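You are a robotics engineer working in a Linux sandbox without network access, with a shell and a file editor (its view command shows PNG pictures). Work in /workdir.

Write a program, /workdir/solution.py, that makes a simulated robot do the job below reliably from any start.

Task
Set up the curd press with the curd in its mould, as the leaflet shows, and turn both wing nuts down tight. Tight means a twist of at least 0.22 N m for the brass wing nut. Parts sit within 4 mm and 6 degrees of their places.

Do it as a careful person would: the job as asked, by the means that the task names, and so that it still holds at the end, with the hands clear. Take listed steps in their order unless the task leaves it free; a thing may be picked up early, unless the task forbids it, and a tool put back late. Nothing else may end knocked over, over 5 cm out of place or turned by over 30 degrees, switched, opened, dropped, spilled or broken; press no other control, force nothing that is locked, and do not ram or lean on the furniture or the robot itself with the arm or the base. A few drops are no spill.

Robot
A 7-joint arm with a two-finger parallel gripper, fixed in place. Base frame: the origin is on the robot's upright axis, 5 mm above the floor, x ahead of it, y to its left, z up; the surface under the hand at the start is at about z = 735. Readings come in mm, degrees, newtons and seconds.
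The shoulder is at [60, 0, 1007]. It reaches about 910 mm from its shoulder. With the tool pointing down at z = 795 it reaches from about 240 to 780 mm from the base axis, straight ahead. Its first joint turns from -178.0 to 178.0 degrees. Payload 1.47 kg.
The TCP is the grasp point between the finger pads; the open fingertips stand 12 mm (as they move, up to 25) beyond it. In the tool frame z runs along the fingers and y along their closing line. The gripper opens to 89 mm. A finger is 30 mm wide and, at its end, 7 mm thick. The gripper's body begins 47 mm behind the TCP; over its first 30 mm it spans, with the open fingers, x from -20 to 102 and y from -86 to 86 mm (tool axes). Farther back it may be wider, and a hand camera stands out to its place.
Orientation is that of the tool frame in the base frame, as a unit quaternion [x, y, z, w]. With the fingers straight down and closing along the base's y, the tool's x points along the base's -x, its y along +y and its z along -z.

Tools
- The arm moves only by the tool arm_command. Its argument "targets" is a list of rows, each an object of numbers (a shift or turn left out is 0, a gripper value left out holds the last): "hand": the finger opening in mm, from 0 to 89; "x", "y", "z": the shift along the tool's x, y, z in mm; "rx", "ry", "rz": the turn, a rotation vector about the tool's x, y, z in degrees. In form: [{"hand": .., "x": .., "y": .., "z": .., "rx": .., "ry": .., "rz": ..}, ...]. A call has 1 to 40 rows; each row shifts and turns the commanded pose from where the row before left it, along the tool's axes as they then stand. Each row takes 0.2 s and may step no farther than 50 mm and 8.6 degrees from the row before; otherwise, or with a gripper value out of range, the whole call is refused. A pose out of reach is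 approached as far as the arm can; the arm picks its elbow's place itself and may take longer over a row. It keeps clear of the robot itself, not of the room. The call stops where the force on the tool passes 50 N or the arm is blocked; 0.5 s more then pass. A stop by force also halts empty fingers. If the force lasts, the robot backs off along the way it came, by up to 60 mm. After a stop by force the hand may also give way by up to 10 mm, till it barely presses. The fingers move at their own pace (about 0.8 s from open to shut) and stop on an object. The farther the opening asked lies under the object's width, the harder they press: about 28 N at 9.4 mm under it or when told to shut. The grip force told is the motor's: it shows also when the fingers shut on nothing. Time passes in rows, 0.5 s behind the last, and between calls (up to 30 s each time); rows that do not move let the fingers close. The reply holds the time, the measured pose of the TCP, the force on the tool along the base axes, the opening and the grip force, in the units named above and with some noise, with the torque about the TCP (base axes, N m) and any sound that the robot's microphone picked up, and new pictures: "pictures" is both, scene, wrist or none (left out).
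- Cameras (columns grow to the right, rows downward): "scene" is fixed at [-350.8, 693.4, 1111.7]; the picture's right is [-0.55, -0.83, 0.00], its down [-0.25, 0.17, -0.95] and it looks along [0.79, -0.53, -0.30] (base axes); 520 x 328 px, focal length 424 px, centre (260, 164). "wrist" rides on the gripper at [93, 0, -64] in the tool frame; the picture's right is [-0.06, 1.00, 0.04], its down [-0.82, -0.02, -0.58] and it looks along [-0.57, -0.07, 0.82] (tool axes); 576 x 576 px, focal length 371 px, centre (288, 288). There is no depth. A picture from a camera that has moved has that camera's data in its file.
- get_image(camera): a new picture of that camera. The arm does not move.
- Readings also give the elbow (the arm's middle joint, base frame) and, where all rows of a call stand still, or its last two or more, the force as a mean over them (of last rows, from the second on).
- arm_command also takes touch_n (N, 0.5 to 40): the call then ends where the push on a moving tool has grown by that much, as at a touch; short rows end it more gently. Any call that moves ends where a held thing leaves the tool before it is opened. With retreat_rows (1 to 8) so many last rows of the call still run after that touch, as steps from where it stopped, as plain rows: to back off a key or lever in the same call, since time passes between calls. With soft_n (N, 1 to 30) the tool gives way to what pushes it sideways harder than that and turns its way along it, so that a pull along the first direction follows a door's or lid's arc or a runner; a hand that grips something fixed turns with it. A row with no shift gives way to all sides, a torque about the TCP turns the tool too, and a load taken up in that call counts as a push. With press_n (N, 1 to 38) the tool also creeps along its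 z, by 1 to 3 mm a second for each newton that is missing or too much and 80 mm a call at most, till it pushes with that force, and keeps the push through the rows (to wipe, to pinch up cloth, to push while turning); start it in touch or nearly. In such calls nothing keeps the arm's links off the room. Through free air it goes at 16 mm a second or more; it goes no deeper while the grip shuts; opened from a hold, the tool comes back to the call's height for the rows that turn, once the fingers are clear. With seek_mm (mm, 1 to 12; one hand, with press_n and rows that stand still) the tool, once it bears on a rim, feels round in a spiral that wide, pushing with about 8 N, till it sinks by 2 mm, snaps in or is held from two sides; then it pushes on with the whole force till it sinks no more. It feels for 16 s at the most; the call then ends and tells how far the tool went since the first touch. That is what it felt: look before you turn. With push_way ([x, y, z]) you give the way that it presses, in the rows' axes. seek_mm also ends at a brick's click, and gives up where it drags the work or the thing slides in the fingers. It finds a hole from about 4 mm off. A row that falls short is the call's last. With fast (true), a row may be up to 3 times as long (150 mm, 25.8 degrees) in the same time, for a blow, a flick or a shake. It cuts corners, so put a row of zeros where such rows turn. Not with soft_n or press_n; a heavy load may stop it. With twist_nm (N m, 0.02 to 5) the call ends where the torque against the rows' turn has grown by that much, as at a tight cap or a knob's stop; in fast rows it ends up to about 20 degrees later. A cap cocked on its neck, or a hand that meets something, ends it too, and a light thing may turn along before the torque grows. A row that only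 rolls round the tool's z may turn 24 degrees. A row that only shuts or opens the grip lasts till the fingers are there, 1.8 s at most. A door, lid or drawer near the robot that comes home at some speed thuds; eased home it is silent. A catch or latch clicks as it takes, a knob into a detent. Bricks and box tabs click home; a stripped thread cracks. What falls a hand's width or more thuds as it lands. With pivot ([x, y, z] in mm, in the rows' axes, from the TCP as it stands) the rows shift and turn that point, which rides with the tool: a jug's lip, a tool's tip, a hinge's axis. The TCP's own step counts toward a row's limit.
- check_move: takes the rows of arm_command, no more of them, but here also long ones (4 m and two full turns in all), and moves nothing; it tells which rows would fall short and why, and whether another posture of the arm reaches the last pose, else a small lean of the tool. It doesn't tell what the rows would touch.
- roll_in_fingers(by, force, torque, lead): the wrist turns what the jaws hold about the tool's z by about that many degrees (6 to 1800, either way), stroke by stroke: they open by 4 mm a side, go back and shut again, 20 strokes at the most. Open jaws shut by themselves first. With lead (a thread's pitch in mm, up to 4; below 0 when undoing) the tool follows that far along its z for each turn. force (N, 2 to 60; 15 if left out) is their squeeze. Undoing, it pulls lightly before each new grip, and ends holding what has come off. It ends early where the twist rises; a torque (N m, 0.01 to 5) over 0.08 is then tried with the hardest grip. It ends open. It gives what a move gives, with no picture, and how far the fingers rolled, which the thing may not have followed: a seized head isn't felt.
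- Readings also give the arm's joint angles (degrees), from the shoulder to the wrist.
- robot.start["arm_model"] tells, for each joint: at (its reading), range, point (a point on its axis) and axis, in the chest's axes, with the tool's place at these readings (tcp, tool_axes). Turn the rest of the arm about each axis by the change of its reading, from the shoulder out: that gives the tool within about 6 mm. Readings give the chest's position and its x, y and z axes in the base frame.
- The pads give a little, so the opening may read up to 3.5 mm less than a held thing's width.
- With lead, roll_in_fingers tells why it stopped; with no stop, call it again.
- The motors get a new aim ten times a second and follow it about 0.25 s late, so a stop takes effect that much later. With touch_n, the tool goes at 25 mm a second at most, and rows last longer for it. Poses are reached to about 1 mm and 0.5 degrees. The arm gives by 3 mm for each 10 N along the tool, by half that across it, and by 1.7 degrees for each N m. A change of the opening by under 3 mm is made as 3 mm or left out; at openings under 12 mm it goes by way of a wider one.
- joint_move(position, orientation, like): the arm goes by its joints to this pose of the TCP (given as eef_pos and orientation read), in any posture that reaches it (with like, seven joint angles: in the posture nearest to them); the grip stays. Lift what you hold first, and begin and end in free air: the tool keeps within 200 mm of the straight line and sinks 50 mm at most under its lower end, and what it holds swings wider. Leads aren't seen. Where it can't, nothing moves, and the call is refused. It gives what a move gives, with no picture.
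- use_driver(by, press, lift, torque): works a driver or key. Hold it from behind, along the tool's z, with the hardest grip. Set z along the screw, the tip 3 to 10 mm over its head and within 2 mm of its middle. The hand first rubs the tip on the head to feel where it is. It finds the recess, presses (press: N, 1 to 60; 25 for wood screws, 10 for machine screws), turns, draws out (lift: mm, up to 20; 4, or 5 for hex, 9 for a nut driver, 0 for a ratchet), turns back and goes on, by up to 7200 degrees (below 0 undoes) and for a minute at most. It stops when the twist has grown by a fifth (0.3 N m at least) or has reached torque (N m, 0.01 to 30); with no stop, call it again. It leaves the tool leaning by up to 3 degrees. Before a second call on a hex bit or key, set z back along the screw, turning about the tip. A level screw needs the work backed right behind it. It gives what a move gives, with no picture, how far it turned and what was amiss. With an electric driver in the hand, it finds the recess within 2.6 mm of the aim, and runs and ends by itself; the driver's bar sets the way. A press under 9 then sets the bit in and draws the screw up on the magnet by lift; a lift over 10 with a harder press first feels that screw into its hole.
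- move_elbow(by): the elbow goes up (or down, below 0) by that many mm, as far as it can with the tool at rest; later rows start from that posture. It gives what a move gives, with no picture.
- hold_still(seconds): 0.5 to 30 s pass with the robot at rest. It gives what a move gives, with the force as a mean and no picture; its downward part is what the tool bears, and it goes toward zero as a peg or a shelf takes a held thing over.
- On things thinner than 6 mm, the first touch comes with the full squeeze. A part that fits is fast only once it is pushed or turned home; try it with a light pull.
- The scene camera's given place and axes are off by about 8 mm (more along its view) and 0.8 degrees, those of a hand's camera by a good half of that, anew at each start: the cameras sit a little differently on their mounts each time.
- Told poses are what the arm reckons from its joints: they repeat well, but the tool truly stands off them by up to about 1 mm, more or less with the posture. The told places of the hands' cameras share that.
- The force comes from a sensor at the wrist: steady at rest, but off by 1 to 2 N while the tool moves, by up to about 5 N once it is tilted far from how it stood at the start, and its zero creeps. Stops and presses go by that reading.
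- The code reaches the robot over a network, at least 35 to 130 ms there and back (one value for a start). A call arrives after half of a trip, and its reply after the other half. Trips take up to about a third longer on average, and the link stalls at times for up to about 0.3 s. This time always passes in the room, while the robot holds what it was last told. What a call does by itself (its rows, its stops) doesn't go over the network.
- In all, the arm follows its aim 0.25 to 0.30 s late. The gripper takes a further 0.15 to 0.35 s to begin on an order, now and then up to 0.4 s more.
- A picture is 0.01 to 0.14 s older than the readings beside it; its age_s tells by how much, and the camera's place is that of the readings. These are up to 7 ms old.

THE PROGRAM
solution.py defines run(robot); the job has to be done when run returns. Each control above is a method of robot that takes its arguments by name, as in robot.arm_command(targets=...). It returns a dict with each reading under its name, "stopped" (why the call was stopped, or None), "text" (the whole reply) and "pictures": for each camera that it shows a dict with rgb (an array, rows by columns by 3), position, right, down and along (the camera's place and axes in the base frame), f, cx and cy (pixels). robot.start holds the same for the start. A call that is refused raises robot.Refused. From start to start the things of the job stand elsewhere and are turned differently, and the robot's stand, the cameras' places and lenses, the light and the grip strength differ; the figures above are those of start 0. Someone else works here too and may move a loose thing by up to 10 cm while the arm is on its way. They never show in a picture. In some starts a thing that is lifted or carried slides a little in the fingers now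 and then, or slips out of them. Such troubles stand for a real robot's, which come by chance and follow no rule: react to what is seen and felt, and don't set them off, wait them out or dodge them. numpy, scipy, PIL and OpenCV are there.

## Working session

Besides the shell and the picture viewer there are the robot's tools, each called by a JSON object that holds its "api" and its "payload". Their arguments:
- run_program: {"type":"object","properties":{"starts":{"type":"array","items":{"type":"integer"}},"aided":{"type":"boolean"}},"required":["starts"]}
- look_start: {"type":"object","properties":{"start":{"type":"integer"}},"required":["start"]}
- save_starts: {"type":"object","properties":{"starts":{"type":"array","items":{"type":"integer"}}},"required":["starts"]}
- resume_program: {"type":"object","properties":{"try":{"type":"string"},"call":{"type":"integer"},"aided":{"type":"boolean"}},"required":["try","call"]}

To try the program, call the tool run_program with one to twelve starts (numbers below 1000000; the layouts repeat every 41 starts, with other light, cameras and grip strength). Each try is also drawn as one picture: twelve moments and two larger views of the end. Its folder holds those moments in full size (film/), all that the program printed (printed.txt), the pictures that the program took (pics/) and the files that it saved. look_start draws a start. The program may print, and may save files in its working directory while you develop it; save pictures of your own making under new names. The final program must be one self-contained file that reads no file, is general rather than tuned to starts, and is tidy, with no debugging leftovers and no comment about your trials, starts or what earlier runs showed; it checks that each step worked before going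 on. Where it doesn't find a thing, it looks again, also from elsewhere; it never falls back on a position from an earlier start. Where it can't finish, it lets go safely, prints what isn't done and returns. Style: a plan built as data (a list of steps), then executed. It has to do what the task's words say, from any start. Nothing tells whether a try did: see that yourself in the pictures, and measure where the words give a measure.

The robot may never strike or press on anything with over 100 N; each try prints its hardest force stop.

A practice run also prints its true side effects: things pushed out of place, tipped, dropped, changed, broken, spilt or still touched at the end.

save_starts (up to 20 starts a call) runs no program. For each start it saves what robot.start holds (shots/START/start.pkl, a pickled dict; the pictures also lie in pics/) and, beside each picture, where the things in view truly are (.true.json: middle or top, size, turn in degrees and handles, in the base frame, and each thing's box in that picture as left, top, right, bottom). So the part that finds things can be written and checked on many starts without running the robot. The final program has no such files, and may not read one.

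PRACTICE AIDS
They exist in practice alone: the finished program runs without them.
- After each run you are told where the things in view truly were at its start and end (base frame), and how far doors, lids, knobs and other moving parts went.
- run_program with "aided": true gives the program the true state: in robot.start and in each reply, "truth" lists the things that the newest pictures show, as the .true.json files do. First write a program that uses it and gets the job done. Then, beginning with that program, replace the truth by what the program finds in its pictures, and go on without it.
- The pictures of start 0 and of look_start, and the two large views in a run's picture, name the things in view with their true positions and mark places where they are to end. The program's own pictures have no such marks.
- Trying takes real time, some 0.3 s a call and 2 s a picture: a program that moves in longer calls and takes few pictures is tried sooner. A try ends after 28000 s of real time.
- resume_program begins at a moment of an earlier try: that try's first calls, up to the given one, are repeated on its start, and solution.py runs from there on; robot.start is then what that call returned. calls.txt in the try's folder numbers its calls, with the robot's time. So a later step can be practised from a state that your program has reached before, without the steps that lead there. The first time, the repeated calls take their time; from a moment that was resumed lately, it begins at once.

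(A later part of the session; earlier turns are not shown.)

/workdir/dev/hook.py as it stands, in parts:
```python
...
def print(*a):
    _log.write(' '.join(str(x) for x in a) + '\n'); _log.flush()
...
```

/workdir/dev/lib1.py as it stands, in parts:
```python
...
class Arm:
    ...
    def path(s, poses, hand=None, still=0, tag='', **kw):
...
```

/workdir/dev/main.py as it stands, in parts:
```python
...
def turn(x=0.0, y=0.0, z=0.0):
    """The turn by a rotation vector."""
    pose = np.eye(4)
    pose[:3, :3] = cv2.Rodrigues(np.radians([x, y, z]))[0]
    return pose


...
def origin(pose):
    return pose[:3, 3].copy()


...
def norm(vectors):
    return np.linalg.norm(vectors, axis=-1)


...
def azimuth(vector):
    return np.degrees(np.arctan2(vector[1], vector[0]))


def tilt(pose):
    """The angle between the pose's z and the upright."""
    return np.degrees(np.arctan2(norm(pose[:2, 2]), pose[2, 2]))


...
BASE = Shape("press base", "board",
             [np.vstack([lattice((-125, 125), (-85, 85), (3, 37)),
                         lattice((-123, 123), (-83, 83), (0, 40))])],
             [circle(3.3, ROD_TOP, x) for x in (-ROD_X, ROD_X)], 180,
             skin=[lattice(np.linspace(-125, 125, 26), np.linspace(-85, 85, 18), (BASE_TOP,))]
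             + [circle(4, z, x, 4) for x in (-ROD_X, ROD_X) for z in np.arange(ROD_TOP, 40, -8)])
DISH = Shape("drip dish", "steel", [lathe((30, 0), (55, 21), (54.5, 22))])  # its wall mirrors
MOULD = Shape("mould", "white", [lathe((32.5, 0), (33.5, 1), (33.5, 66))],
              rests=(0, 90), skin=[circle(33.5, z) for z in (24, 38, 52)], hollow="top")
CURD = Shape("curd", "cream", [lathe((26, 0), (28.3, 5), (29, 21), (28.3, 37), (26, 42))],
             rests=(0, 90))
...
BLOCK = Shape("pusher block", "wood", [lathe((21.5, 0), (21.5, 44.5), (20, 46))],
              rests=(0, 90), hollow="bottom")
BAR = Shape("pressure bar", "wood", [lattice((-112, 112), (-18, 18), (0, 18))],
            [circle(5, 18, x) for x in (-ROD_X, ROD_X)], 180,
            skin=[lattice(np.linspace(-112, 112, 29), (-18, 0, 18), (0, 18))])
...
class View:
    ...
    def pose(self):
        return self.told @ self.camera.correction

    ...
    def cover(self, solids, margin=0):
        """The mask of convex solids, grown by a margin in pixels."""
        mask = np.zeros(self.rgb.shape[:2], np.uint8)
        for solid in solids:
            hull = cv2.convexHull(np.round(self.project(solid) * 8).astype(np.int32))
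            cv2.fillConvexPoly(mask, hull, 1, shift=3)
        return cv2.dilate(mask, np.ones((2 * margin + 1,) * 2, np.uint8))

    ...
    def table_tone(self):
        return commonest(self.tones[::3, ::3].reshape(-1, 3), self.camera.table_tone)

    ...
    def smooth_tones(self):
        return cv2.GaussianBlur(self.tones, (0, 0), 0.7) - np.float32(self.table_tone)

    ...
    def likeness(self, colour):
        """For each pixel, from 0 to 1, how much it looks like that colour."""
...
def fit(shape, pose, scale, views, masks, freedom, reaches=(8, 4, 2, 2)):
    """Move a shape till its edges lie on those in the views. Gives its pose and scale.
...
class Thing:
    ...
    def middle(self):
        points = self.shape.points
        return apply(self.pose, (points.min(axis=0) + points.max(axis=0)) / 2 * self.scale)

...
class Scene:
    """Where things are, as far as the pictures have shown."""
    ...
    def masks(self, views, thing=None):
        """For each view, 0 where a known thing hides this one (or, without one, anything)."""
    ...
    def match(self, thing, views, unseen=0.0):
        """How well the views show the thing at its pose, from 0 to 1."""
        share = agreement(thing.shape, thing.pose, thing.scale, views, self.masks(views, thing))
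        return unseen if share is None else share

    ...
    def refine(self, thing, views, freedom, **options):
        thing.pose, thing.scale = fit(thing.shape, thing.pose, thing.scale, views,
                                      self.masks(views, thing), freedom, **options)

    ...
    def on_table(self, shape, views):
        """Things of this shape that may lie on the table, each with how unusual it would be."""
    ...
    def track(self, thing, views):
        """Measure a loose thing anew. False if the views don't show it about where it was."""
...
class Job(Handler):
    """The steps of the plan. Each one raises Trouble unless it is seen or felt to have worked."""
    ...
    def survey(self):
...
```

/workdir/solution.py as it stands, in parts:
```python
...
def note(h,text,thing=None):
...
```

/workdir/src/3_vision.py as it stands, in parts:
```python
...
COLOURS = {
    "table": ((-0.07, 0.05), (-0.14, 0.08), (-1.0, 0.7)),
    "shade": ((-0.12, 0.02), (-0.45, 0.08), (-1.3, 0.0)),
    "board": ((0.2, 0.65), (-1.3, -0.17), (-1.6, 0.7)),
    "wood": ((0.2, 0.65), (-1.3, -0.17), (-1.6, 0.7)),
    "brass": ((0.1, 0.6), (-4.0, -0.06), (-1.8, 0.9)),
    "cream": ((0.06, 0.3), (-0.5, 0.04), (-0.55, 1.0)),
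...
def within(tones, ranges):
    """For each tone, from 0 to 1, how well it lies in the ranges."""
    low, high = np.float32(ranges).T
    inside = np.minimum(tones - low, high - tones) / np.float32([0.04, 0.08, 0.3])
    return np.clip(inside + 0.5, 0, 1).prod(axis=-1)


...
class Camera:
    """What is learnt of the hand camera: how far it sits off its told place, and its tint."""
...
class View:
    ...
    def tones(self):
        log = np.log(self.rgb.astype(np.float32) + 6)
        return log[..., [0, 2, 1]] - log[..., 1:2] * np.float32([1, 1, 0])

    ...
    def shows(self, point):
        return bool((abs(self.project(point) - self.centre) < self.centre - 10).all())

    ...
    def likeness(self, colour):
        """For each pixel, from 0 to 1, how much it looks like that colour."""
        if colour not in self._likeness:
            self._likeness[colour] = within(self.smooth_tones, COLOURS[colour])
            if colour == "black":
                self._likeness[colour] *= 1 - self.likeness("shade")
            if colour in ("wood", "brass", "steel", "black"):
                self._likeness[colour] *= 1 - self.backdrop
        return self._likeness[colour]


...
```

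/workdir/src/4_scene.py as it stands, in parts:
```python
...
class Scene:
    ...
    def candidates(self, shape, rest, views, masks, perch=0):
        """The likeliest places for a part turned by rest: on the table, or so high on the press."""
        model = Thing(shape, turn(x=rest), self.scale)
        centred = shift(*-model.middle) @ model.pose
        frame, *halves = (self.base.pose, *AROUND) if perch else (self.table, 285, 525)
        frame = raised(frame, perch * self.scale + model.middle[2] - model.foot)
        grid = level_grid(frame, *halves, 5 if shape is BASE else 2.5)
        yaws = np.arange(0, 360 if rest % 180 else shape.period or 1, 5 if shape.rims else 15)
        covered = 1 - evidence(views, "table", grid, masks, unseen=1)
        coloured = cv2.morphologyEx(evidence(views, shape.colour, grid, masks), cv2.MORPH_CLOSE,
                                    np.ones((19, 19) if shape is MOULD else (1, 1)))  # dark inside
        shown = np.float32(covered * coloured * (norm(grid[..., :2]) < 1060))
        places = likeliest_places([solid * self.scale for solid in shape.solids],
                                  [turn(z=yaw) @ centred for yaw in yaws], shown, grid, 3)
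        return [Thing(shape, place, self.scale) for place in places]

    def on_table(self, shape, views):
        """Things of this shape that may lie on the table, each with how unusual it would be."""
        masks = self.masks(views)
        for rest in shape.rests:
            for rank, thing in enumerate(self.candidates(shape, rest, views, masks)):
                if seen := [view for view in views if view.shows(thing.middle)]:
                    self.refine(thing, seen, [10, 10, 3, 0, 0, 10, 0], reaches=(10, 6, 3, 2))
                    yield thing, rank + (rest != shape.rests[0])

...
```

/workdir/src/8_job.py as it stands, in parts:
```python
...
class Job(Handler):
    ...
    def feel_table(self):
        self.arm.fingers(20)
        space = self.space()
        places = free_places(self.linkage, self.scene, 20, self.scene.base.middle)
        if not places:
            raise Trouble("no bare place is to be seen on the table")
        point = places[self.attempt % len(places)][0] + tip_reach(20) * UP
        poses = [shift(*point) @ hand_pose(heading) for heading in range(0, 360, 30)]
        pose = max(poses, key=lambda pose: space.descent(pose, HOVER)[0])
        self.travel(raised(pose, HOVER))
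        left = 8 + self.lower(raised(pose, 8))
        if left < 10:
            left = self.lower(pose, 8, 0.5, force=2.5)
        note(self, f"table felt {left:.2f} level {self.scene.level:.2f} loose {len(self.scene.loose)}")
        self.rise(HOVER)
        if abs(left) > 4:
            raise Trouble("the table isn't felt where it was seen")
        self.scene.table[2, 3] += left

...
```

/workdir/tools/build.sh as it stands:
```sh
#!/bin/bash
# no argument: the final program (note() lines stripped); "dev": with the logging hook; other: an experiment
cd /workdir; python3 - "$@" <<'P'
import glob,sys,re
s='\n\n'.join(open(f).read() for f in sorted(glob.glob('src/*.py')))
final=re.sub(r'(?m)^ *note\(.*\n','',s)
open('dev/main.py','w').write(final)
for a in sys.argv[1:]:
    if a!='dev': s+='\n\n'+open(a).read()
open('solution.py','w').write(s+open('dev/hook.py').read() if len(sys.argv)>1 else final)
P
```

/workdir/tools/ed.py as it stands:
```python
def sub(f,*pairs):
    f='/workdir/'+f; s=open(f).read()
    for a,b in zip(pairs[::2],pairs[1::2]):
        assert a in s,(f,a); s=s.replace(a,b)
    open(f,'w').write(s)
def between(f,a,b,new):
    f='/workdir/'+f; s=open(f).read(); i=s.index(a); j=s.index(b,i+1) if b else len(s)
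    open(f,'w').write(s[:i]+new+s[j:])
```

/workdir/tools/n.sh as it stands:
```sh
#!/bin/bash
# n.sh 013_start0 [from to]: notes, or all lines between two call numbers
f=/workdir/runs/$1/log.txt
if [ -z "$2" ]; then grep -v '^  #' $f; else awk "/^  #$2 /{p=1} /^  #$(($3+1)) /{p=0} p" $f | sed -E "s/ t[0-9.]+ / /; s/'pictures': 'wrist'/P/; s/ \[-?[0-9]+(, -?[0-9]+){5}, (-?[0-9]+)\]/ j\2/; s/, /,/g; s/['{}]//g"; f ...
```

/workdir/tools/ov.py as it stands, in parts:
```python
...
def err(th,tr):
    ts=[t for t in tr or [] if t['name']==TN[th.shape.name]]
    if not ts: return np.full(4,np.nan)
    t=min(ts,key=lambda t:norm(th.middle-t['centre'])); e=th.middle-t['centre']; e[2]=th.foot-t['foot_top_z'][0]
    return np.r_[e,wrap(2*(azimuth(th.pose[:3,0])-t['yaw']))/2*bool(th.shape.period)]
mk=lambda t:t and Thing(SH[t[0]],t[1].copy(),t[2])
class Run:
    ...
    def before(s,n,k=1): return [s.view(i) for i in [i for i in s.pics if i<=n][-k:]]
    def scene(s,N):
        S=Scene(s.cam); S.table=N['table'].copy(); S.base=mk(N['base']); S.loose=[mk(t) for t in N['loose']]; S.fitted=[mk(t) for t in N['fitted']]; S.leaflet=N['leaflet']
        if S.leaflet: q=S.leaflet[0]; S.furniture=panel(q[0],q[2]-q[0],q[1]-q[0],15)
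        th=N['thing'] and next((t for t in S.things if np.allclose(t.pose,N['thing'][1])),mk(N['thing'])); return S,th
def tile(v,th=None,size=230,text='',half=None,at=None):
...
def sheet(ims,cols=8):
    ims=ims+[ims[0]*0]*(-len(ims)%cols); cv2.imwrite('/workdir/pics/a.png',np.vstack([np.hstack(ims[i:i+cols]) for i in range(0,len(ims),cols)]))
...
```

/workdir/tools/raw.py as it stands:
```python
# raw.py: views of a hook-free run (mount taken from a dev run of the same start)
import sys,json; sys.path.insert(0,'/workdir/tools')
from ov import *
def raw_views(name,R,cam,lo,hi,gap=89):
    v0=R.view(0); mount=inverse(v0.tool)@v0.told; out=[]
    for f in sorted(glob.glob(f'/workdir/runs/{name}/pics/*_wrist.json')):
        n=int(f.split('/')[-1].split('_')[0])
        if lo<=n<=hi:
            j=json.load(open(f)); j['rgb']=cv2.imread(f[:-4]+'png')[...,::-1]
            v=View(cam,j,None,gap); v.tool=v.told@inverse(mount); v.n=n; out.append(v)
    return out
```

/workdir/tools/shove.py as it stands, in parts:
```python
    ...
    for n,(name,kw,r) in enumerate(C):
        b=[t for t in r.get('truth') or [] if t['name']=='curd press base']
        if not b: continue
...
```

View /workdir/pics/a.png

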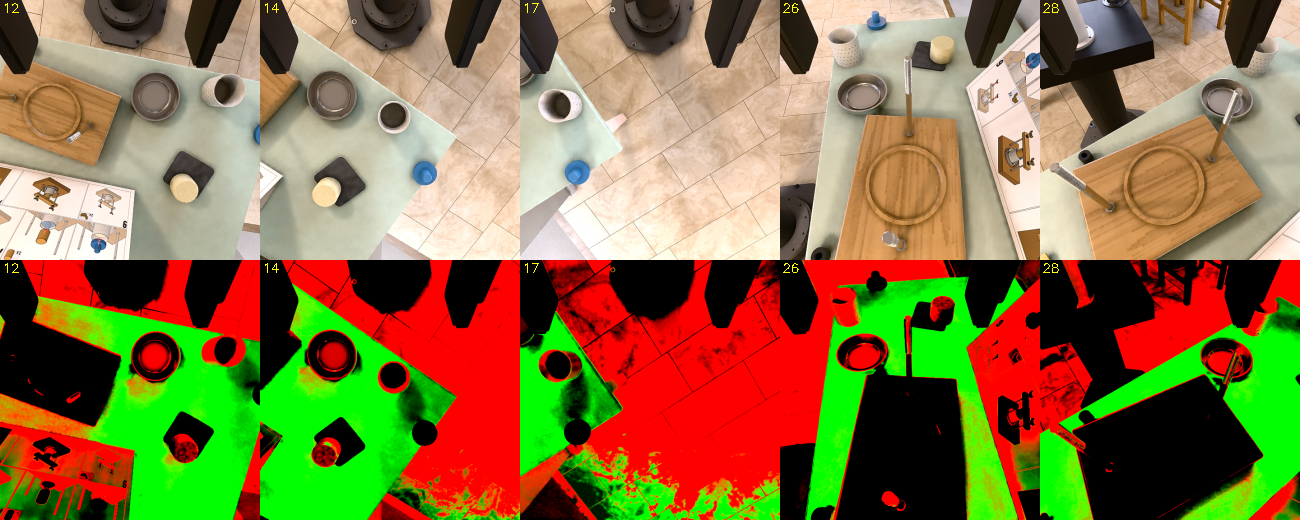

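```bash
cd /workdir && cat >> tools/raw.py <<'E'
def replay_survey(make_views):
    cam=Camera(); vs=make_views(cam); J=Job.__new__(Job); J.scene=Scene(cam); J.attempt=0
    J.arm=type('A',(),{'tool':vs[0].tool}); J.rise=J.feel_table=lambda *a:0; J.sweep=lambda k:vs[:7]; J.circle_base=lambda:vs[7:13]
    J.survey(); return J.scene,vs
E
cat > /tmp/g.py <<'E'
import sys; sys.path.insert(0,'/workdir/tools')
from raw import *
R=Run('037_start315'); N=[N for N in R.notes if 'table felt' in N['text']][0]
S,vs=replay_survey(lambda cam:raw_views('036_start315',R,cam,1,40)); vs=vs[:13]
print(origin(S.table),origin(N['table']),azimuth(S.table[:3,0]),azimuth(N['table'][:3,0]))
print([(t.shape.name,t.middle.astype(int).tolist(),round(float(S.match(t,vs)),2)) for t in S.loose])
S.loose=[t for t in S.loose if t.shape in (BAR,DISH)]
for t,d in S.on_table(MOULD,vs): print(t.middle,round(tilt(t.pose)),d,'%.2f'%S.match(t,[v for v in vs if v.shows(t.middle)]))
E
python3 /tmp/g.py 2>&1 | sed -E 's/(\.[0-9]{3})[0-9]+/\1/g'; grep -n -A28 "^def likeliest_places" src/3_vision.py | cut -d- -f2-
```

```text
[670.  110.  743.6] [680.  110.  743.7] 10.5 10.5
[('pressure bar', [749, -251, 753], 0.89), ('drip dish', [450, 285, 753], 0.86), ('curd', [619, 442, 772], 0.87), ('follower', [415, 577, 765], 0.85), ('pusher block', [562, -273, 768], 0.46), ('wing nut', [710, -93, 755], 0.86), ('wing nut', [620, -123, 753], 0.88), ('spacer', [468, -26, 754], 0.94), ('spacer', [535, -219, 753], 0.8)]
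[624.9 444.1 787.3] 0 0 0.30
[ 477.9 -311.5  777.8] 0 1 0.12
[ 446.  -123.5  778. ] 0 2 0.07
[629.8 449.  777.1] 90 1 0.23
[ 486.4 -304.4  779.5] 90 2 0.08
[ 452.7 -119.6  778.7] 90 3 0.05
330:def likeliest_places(solids, attitudes, shown, grid, count):
    """The poses at which the solids' footprint best matches what is shown on a level grid."""
    cell = norm(grid[0, 1] - grid[0, 0])
    to_grid = turn(z=-azimuth(grid[0, 1] - grid[0, 0]))
    best, which = np.full(shown.shape, -1.0), np.zeros(shown.shape, int)
    for k, attitude in enumerate(attitudes):
        kernel = footprint_kernel([apply(to_grid @ attitude, solid) for solid in solids], cell)
        answer = cv2.filter2D(shown, -1, kernel, borderType=cv2.BORDER_CONSTANT)
        best, which = np.maximum(best, answer), np.where(answer > best, k, which)
    places = []
    while len(places) < count and best.max() > 0.15:
        peak = np.unravel_index(best.argmax(), best.shape)
        places.append(shift(*grid[peak]) @ attitudes[which[peak]])
        best[norm(grid - grid[peak]) < 30] = -1
    return places
```

```bash
cd /workdir && python3 - <<'E'
import sys; sys.path.insert(0,'tools')
from ed import *
sub('src/4_scene.py','''                                  [turn(z=yaw) @ centred for yaw in yaws], shown, grid, 3)
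''','''                                  [turn(z=yaw) @ centred for yaw in yaws], shown, grid,
                                  10 if rest == shape.rests[0] else 4)
''','yield thing, rank + (rest != shape.rests[0])','yield thing, min(rank, 2) + (rest != shape.rests[0])')
E
tools/build.sh dev; python3 /tmp/g.py 2>&1 | sed -n '2,12p' | grep -v "0.[01].$" | cut -c1-170
cat > tools/t15.py <<'E'
# t15.py globs: replay the surveys; list weak or wrong finds (against where the run tracked them)
import sys,os; sys.path.insert(0,'/workdir/tools')
from raw import *
for d in sorted(sum([glob.glob('/workdir/runs/'+a) for a in sys.argv[1:]],[])):
    R=Run(os.path.basename(d)); N=[N for N in R.notes if 'table felt' in N['text']][0]; old=[mk(t) for t in N['loose']]
    def views(cam): R.cam=cam; return R.before(N['n'],13)
    t0=time.process_time(); S,vs=replay_survey(views); o=[]
    for t in S.loose:
        m=S.match(t,[v for v in vs if v.shows(t.middle)]); e=min([norm(t.middle-u.middle) for u in old if u.shape is t.shape],default=999)
        if m<.58 or e>5: o.append('%s %.2f%s'%(t.shape.name[-5:],m,' off%d'%e if e>5 else ''))
    if o or len(S.loose)<10: print(R.name[:4]+R.name[9:],len(old),len(S.loose),*o,'%.0fs'%(time.process_time()-t0),flush=True)
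E
export OMP_NUM_THREADS=1 OPENBLAS_NUM_THREADS=1; (python3 tools/t15.py '02[47]_*' '037_*' > /tmp/a.txt 2>&1 & python3 tools/t15.py '028_*' '03[14]_*' > /tmp/b.txt 2>&1; wait); cat /tmp/a.txt /tmp/b.txt | tail -30
```

```text
[('pressure bar', [749, -251, 753], 0.89), ('drip dish', [450, 285, 753], 0.86), ('mould', [377, 414, 778], 0.62), ('curd', [619, 442, 772], 0.87), ('follower', [415, 577
[624.9 444.1 787.3] 0 0 0.30
[377.1 414.4 778.1] 0 2 0.62
037_222 10 10 e bar 0.53 15s
037_315 10 10 block 0.52 16s
034_218 10 10 block 0.49 16s
034_222 10 10 e bar 0.52 17s
```

```bash
cd /workdir && cat > /tmp/g.py <<'E'
import sys; sys.path.insert(0,'/workdir/tools')
from ov import *
ims=[];b=[]
for name,sh in (('037_start315',BLOCK),('034_start218',BLOCK),('037_start222',BAR)):
    R=Run(name); N=[N for N in R.notes if 'table felt' in N['text']][0]; S,_=R.scene(N); th=[t for t in S.loose if t.shape is sh][0]
    M=[M for M in R.notes if M['text']=='tracked' and M['thing'][0]==sh.name][0]
    for v in [v for v in R.before(N['n'],13) if v.shows(th.middle)][:2]+R.before(M['n'],1):
        t=v.smooth_tones[v.cover(th.solids)*v.clear>0]
        print(v.n,'%.2f'%S.match(th,[v]),*['%.2f'%x for x in np.percentile(t,(15,50),axis=0).T.ravel()],'G%d'%np.exp(v.table_tone[2]))
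        ims.append(tile(v,th,150)); v.rgb=np.uint8(np.dstack([v.likeness('wood'),v.likeness('table'),0*v.clear])*255); b.append(tile(v,th,150))
sheet(ims+b,len(ims))
E
python3 /tmp/g.py
```

```text
4 0.78 0.19 0.25 -0.39 -0.33 -0.14 -0.09 G213
6 0.28 0.14 0.16 -0.38 -0.31 -0.34 -0.07 G228
176 0.84 0.25 0.26 -0.67 -0.40 -0.58 -0.16 G213Traceback (most recent call last):
  File "/tmp/g.py", line 9, in <module>
    print(v.n,'%.2f'%S.match(th,[v]),*['%.2f'%x for x in np.percentile(t,(15,50),axis=0).T.ravel()],'G%d'%np.exp(v.table_tone[2]))
                                                         ~~~~~~~~~~~~~^^^^^^^^^^^^^^^^^^
    return _quantile_unchecked(
        a, q, axis, out, overwrite_input, method, keepdims, weights)
    return _ureduce(a,
                    func=_quantile_ureduce_func,
    ...<5 lines>...
                    overwrite_input=overwrite_input,
                    method=method)
    r = func(a, **kwargs)
    result = _quantile(arr,
                       quantiles=q,
    ...<2 lines>...
                       out=out,
                       weights=wgt)
    slices_having_nans = np.isnan(arr[-1, ...])
                                  ~~~^^^^^^^^^
IndexError: index -1 is out of bounds for axis 0 with size 0
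```

View /workdir/pics/a.png

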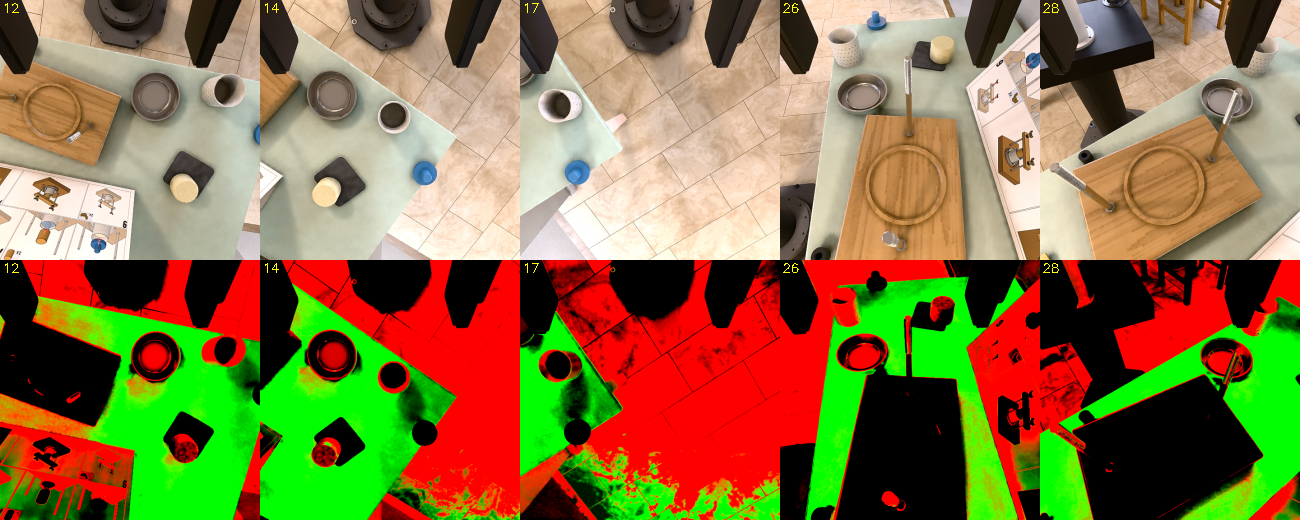

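```bash
cd /workdir && sed -i 's/if v.shows(th.middle)\]\[:2\]/if S.match(th,[v])>0][:2]/; s/'"'G%d'%np.exp(v.table_tone\[2\])"'/&,np.median(v.rgb[v.cover(th.solids)*v.clear>0],axis=0)/' /tmp/g.py; python3 /tmp/g.py 2>&1 | tail -9
```

```text
4 0.78 0.19 0.25 -0.39 -0.33 -0.14 -0.09 G213 [251. 188. 115.]
6 0.28 0.14 0.16 -0.38 -0.31 -0.34 -0.07 G228 [255. 209. 128.]
176 0.84 0.25 0.26 -0.67 -0.40 -0.58 -0.16 G213 [238. 177. 101.]
9 0.54 0.19 0.22 -0.46 -0.40 -0.33 0.01 G174 [220. 170.  95.]
11 0.58 0.19 0.23 -0.50 -0.43 -0.06 -0.01 G168 [212. 162.  87.]
283 0.42 0.20 0.22 -0.81 -0.43 -0.67 -0.08 G187 [217. 167.  91.]
10 0.51 0.29 0.31 -0.31 -0.17 -0.48 -0.00 G185 [233. 180. 116.]
12 0.49 0.29 0.32 -0.21 -0.19 -0.05 -0.00 G160 [203. 155.  96.]
207 0.27 0.30 0.32 -0.21 -0.18 -0.08 -0.03 G168 [205. 158. 100.]
```

View /workdir/pics/a.png

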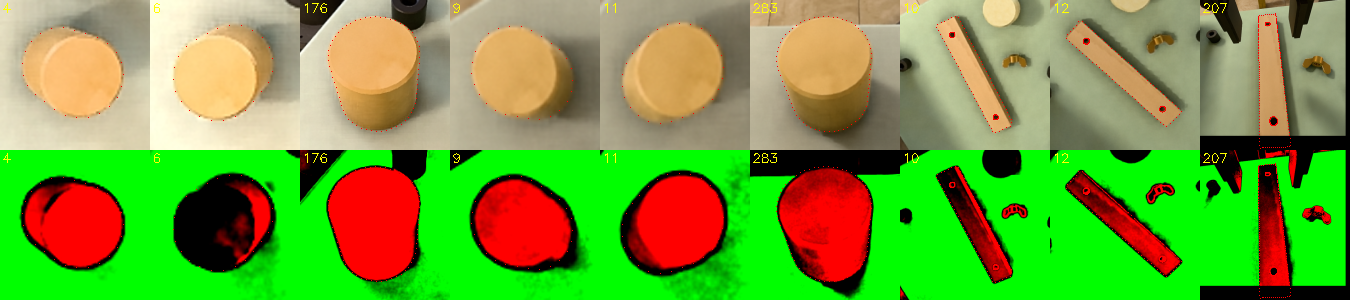

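```bash
cd /workdir && cat > tools/t16.py <<'E'
# t16.py globs: the weakest matches of each shape at tracking (2 views, last view) and inspection
import sys,os,collections; sys.path.insert(0,'/workdir/tools')
from ov import *
from multiprocessing import Pool
def one(d):
    R=Run(os.path.basename(d)); o=[]
    for i,N in enumerate(R.notes):
        k=N['text'][:6]
        if k in('tracke','fitted') or k=='base 0':
            S,th=R.scene(N); vs=R.before(N['n'],6 if k=='base 0' else 2)
            if k=='fitted' and th.shape is CURD: continue
            m=S.match(th,vs)
            if k=='tracke': m=min(m,S.match(th,vs[-1:],1)+.12)
            o.append(((k[:5],th.shape.name),m,f"{R.name[1:4]}{R.name[9:]}:{N['n']}"))
    return o
if __name__=='__main__':
    D=collections.defaultdict(list)
    for o in Pool(2).map(one,sorted(sum([glob.glob('/workdir/runs/'+a) for a in sys.argv[1:]],[])),1):
        for k,m,w in o: D[k].append((m,w))
    for k in sorted(D): print(*k,'med %.2f'%np.median([m for m,_ in D[k]]),*['%.2f %s'%x for x in sorted(D[k])[:3]])
E
export OMP_NUM_THREADS=1 OPENBLAS_NUM_THREADS=1; python3 tools/t16.py '02[478]_*' '03[147]_*'; python3 - <<'E'
import sys; sys.path.insert(0,'tools')
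from ed import *
sub('src/3_vision.py','''    "board": ((0.2, 0.65), (-1.3, -0.17), (-1.6, 0.7)),
    "wood": ((0.2, 0.65), (-1.3, -0.17), (-1.6, 0.7)),
''','''    "board": ((0.12, 0.65), (-1.3, -0.08), (-1.6, 0.7)),
    "wood": ((0.12, 0.65), (-1.3, -0.08), (-1.6, 0.7)),
''','''GRAIN = ''','''WARMTH = 0.36  # the least log(red / blue) of wood, less the table's
GRAIN = ''','''            self._likeness[colour] = within(self.smooth_tones, COLOURS[colour])
            if colour == "black":
                self._likeness[colour] *= 1 - self.likeness("shade")
            if colour in ("wood", "brass", "steel", "black"):
                self._likeness[colour] *= 1 - self.backdrop
''','''            tones = self.smooth_tones
            likeness = within(tones, COLOURS[colour])
            if colour in ("wood", "board"):
                likeness *= np.clip((tones[..., 0] - tones[..., 1] - WARMTH) / 0.1 + 0.5, 0, 1)
            if colour == "black":
                likeness *= 1 - self.likeness("shade")
            if colour in ("wood", "brass", "steel", "black"):
                likeness *= 1 - self.backdrop
            self._likeness[colour] = likeness
''')
E
tools/build.sh dev; echo after; python3 tools/t16.py '02[478]_*' '03[147]_*' | grep "base\|bar\|block"
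```

```text
base  press base med 0.87 0.51 28_116:28 0.67 34_222:29 0.68 37_222:29
fitte drip dish med 0.91 0.81 28_102:90 0.83 31_124:66 0.84 37_315:61
fitte follower med 0.66 0.51 34_215:206 0.54 28_107:141 0.56 24_24:131
fitte mould med 0.67 0.00 31_127:128 0.54 28_103:128 0.56 31_129:90
fitte pressure bar med 0.67 0.54 24_24:180 0.54 28_107:206 0.56 31_124:262
fitte pusher block med 0.80 0.67 34_222:286 0.69 24_29:203 0.70 24_28:195
fitte spacer med 0.87 0.78 27_38:240 0.82 34_222:382 0.85 27_39:277
track curd med 0.81 0.49 28_100:169 0.60 34_218:225 0.63 28_100:134
track drip dish med 0.95 0.73 28_103:75 0.77 34_205:43 0.77 34_222:84
track follower med 0.99 0.75 34_213:126 0.83 24_30:127 0.85 34_216:172
track mould med 0.91 0.63 37_315:68 0.67 24_28:71 0.67 24_31:116
track pressure bar med 0.92 0.40 37_222:207 0.42 34_222:293 0.45 24_31:335
track pusher block med 0.92 0.45 34_218:283 0.67 37_315:176 0.70 34_222:252
track spacer med 0.91 0.64 28_100:279 0.66 31_126:276 0.75 27_31:309
track wing nut med 0.71 0.42 27_38:359 0.47 34_215:601 0.51 28_105:357
after
base  press base med 0.91 0.76 28_116:28 0.81 34_222:29 0.81 34_205:28
fitte pressure bar med 0.68 0.47 24_24:180 0.49 28_107:206 0.57 28_102:218
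fitte pusher block med 0.81 0.68 24_29:203 0.69 24_28:195 0.70 34_215:313
track pressure bar med 0.95 0.50 24_31:335 0.53 24_31:376 0.53 24_31:417
track pusher block med 0.97 0.72 31_126:156 0.75 27_31:235 0.79 37_222:166
```

```bash
cd /workdir && cat > tools/t17.py <<'E'
# t17.py globs (aided): errors of base, bar and block as recorded and with the present code
import sys,os; sys.path.insert(0,'/workdir/tools')
from raw import *
from multiprocessing import Pool
def one(d):
    R=Run(os.path.basename(d)); N=[N for N in R.notes if N['text'].startswith('base 0')][0]; T=R.calls[N['n']][2]['truth']; o={}
    s=np.ptp([t for t in T if t['name']=='curd press base'][0]['foot_top_z'])/203
    for M in R.notes:
        k=M['text'][:5]+(M['thing'] or [''])[0][-5:]
        if k in('tracke bar','trackblock','fittee bar','fitteblock') and k+'0' not in o:
            S,th=R.scene(M); vs=R.before(M['n'],2); o[k+'0']=err(th,vs[-1].truth)
            S.track(th,vs) if k[0]=='t' else S.refine(th,vs,[3,3,1,0,0,10*bool(th.shape.period),0]); o[k+'1']=err(th,vs[-1].truth)
    def views(cam): R.cam=cam; return R.before(N['n'],13)
    S,vs=replay_survey(views)
    if len(S.loose)<10: print('missing',d)
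    for k,b in (('base0',mk(N['base'])),('base1',S.base)): o[k]=np.r_[err(b,T),100*(b.scale-s)]
    return o
if __name__=='__main__':
    O=Pool(2).map(one,sorted(sum([glob.glob('/workdir/runs/'+a) for a in sys.argv[1:]],[])),1)
    for k in sorted({k for o in O for k in o}):
        e=np.array([o[k] for o in O if k in o]); e=np.c_[norm(e[:,:2]),e[:,2:]]
        print(k,'mean',np.nanmean(e,0).round(2).tolist(),'max',np.nanmax(abs(e),0))
E
export OMP_NUM_THREADS=1 OPENBLAS_NUM_THREADS=1; python3 tools/t17.py '02[47]_*' '03[37]_*'
```

```text
base0 mean [0.7, -0.97, 0.05, 0.16] max [2.1 2.3 0.5 0.7]
base1 mean [0.69, -0.98, 0.05, 0.17] max [2.1 2.2 0.5 0.7]
fitteblock0 mean [0.69, -0.09, 0.0] max [1.6 1.3 0. ]
fitteblock1 mean [0.68, -0.13, 0.0] max [1.6 1.3 0. ]
fittee bar0 mean [0.7, -0.51, 0.03] max [2.3 1.8 0.6]
fittee bar1 mean [0.7, -0.48, 0.02] max [2.4 1.7 0.6]
trackblock0 mean [0.7, 0.26, 0.0] max [1.9 1.  0. ]
trackblock1 mean [0.7, 0.26, 0.0] max [1.9 1.  0. ]
tracke bar0 mean [0.72, 0.25, 0.06] max [1.7 1.  0.6]
tracke bar1 mean [0.72, 0.25, 0.06] max [1.7 1.  0.6]
```

```bash
cd /workdir && cat > /tmp/g.py <<'E'
import sys; sys.path.insert(0,'/workdir/tools')
from raw import *
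R=Run('037_start313'); S,_=R.scene(R.notes[-1])
for v in raw_views('036_start313',R,R.cam,280,600,20):
    if not v.shows(S.base.middle): continue
    p,_=fit(BASE,S.base.pose,S.scale,[v],S.masks([v],S.base),[6,6,0,0,0,6,0],reaches=(24,16,8,4))
    print(v.n,(origin(p)-origin(S.base.pose))[:2],'%.1f'%(azimuth(p[:3,0])-azimuth(S.base.pose[:3,0])),end=' | ')
E
python3 /tmp/g.py; echo; tools/n.sh 037_start313 515 546 | sed -E 's/stopped in row ([0-9]+).*/STOP\1/; s/twist_nm: /tw/' | cut -c1-100
```

```text
283 [ 2.5 -2.1] -0.0 | 295 [0.3 0.1] 0.2 | 303 [1.2 0.2] 0.2 | 306 [0.9 0.9] 0.6 | 313 [-3.5  1.9] -0.1 | 347 [ 2.5 -2.4] -0.1 | 358 [0.2 1. ] -0.6 | 467 [-2.9  2.6] -0.6 | 477 [ 1.3 -0.5] 0.0 | 
 #515 a [486.9,285.8,948.9] F [-0.25,0.34,-1.24] Tz 0.13 gap 16.1 27.6 j75 tw0.45 
 #516 a [486.9,285.8,948.8] F [-0.04,-0.17,-1.13] Tz 0.13 gap 16.1 28.1 j83 tw0.32 
 #517 a [486.9,285.8,948.8] F [-0.13,0.08,-1.21] Tz -0.01 gap 52.8 0.1 j84 
 #518 a [487.6,286.7,949.1] F [-0.1,0.18,-1.3] Tz -0.02 gap 52.8 0.0 j-93 
 #519 a [487.3,284.9,948.5] F [-0.15,0.25,-1.22] Tz -0.01 gap 52.8 0.0 j-95 
 #520 a [487.4,284.9,948.5] F [0.03,0.39,-1.13] Tz 0.0 gap 16.1 27.6 j-95 
 #521 a [487.2,284.9,948.4] F [0.11,0.14,-1.05] Tz 0.14 gap 16.1 28.2 j-77 tw0.45 
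 #522 a [487.2,285.0,948.4] F [-0.1,0.5,-1.2] Tz 0.07 gap 16.1 27.8 j-73 tw0.31 STOP11
 #523 a [487.2,285.1,948.4] F [-0.22,-2.06,-0.86] Tz 0.46 gap 16.1 27.8 j-72 
N#523 tight 2002 0.46 
 #524 a [486.8,285.9,949.0] F [-0.14,-0.29,-1.05] Tz -0.02 gap 52.0 0.1 j-72 
 #525 a [486.8,286.5,999.4] F [0.0,0.5,-0.9] Tz -0.02 gap 52.0 0.2 j-72 
 #526 a [486.9,286.3,999.1] F [-0.03,0.52,-1.1] Tz -0.02 gap 52.0 0.1 j-72 
 #527 j [336.6,338.3,999.5] F [0.0,0.2,-1.3] Tz -0.01 gap 52.0 0.1 j89 
 #528 a [337.2,338.3,950.6] F [0.1,0.8,-0.9] Tz -0.02 gap 52.0 0.0 j89 touch_n: 4.0 
 #529 a [337.2,338.1,949.4] F [-0.11,0.41,-1.26] Tz -0.01 gap 52.0 0.1 j89 
 #530 a [337.2,338.1,949.4] F [0.05,0.49,-1.2] Tz 0.01 gap 15.6 28.1 j89 
 #531 a [337.2,338.1,949.3] F [0.0,0.42,-1.18] Tz -0.01 gap 52.8 0.0 j89 
 #532 a [336.3,337.8,949.2] F [-0.2,0.29,-1.01] Tz -0.01 gap 52.8 0.0 j-90 
 #533 a [337.3,337.8,950.6] F [-0.14,0.33,-1.11] Tz -0.02 gap 52.8 0.1 j-89 
 #534 a [337.3,337.7,950.5] F [-0.26,0.08,-1.0] Tz 0.01 gap 15.6 27.7 j-90 
 #535 a [337.3,337.7,950.5] F [0.0,0.1,-1.2] Tz -0.09 gap 15.6 28.1 j-89 tw0.11 STOP2
 #536 a [336.9,338.2,950.5] F [0.38,-0.05,-0.98] Tz 0.15 gap 16.1 27.8 j-71 tw0.45 
 #537 a [336.9,338.2,950.4] F [0.33,0.12,-1.01] Tz 0.12 gap 16.1 27.6 j-53 tw0.300 
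 #538 a [336.9,338.2,950.3] F [0.0,0.7,-1.1] Tz -0.11 gap 16.1 27.6 j-23 tw0.1 STOP12
 #539 a [337.0,338.3,950.3] F [0.05,0.29,-1.07] Tz 0.21 gap 16.1 28.2 j-6 tw0.45 
 #540 a [336.8,338.5,949.8] F [0.0,0.1,-1.1] Tz 0.12 gap 16.1 27.6 j4 tw0.240 STOP24
 #541 a [336.8,338.5,949.8] F [0.51,0.02,-1.13] Tz 0.41 gap 16.1 27.8 j4 
 #542 a [336.8,338.4,949.8] F [0.11,2.49,0.7] Tz 0.54 gap 16.1 27.4 j5 
N#542 tight 2076 0.54 
 #543 a [337.1,337.6,949.1] F [0.01,0.92,-0.51] Tz -0.01 gap 52.8 0.0 j6 
 #544 a [337.8,338.5,999.7] F [0.1,0.2,-0.9] Tz -0.02 gap 52.8 0.0 j6 
 #545 a [337.7,338.4,999.1] F [0.13,0.19,-1.17] Tz -0.02 gap 52.8 0.2 j6 
 #546 j [487.6,286.1,999.0] F [-0.1,0.5,-0.8] Tz -0.02 gap 52.8 0.2 j-83 
```

```bash
cd /workdir && tools/build.sh && python3 -c "import solution" && awk 'length>100' solution.py; grep -c "note(\|pickle\|open(" solution.py; cp -r src bak/src_038; cp solution.py bak/solution_038.py
```

```text
0
```

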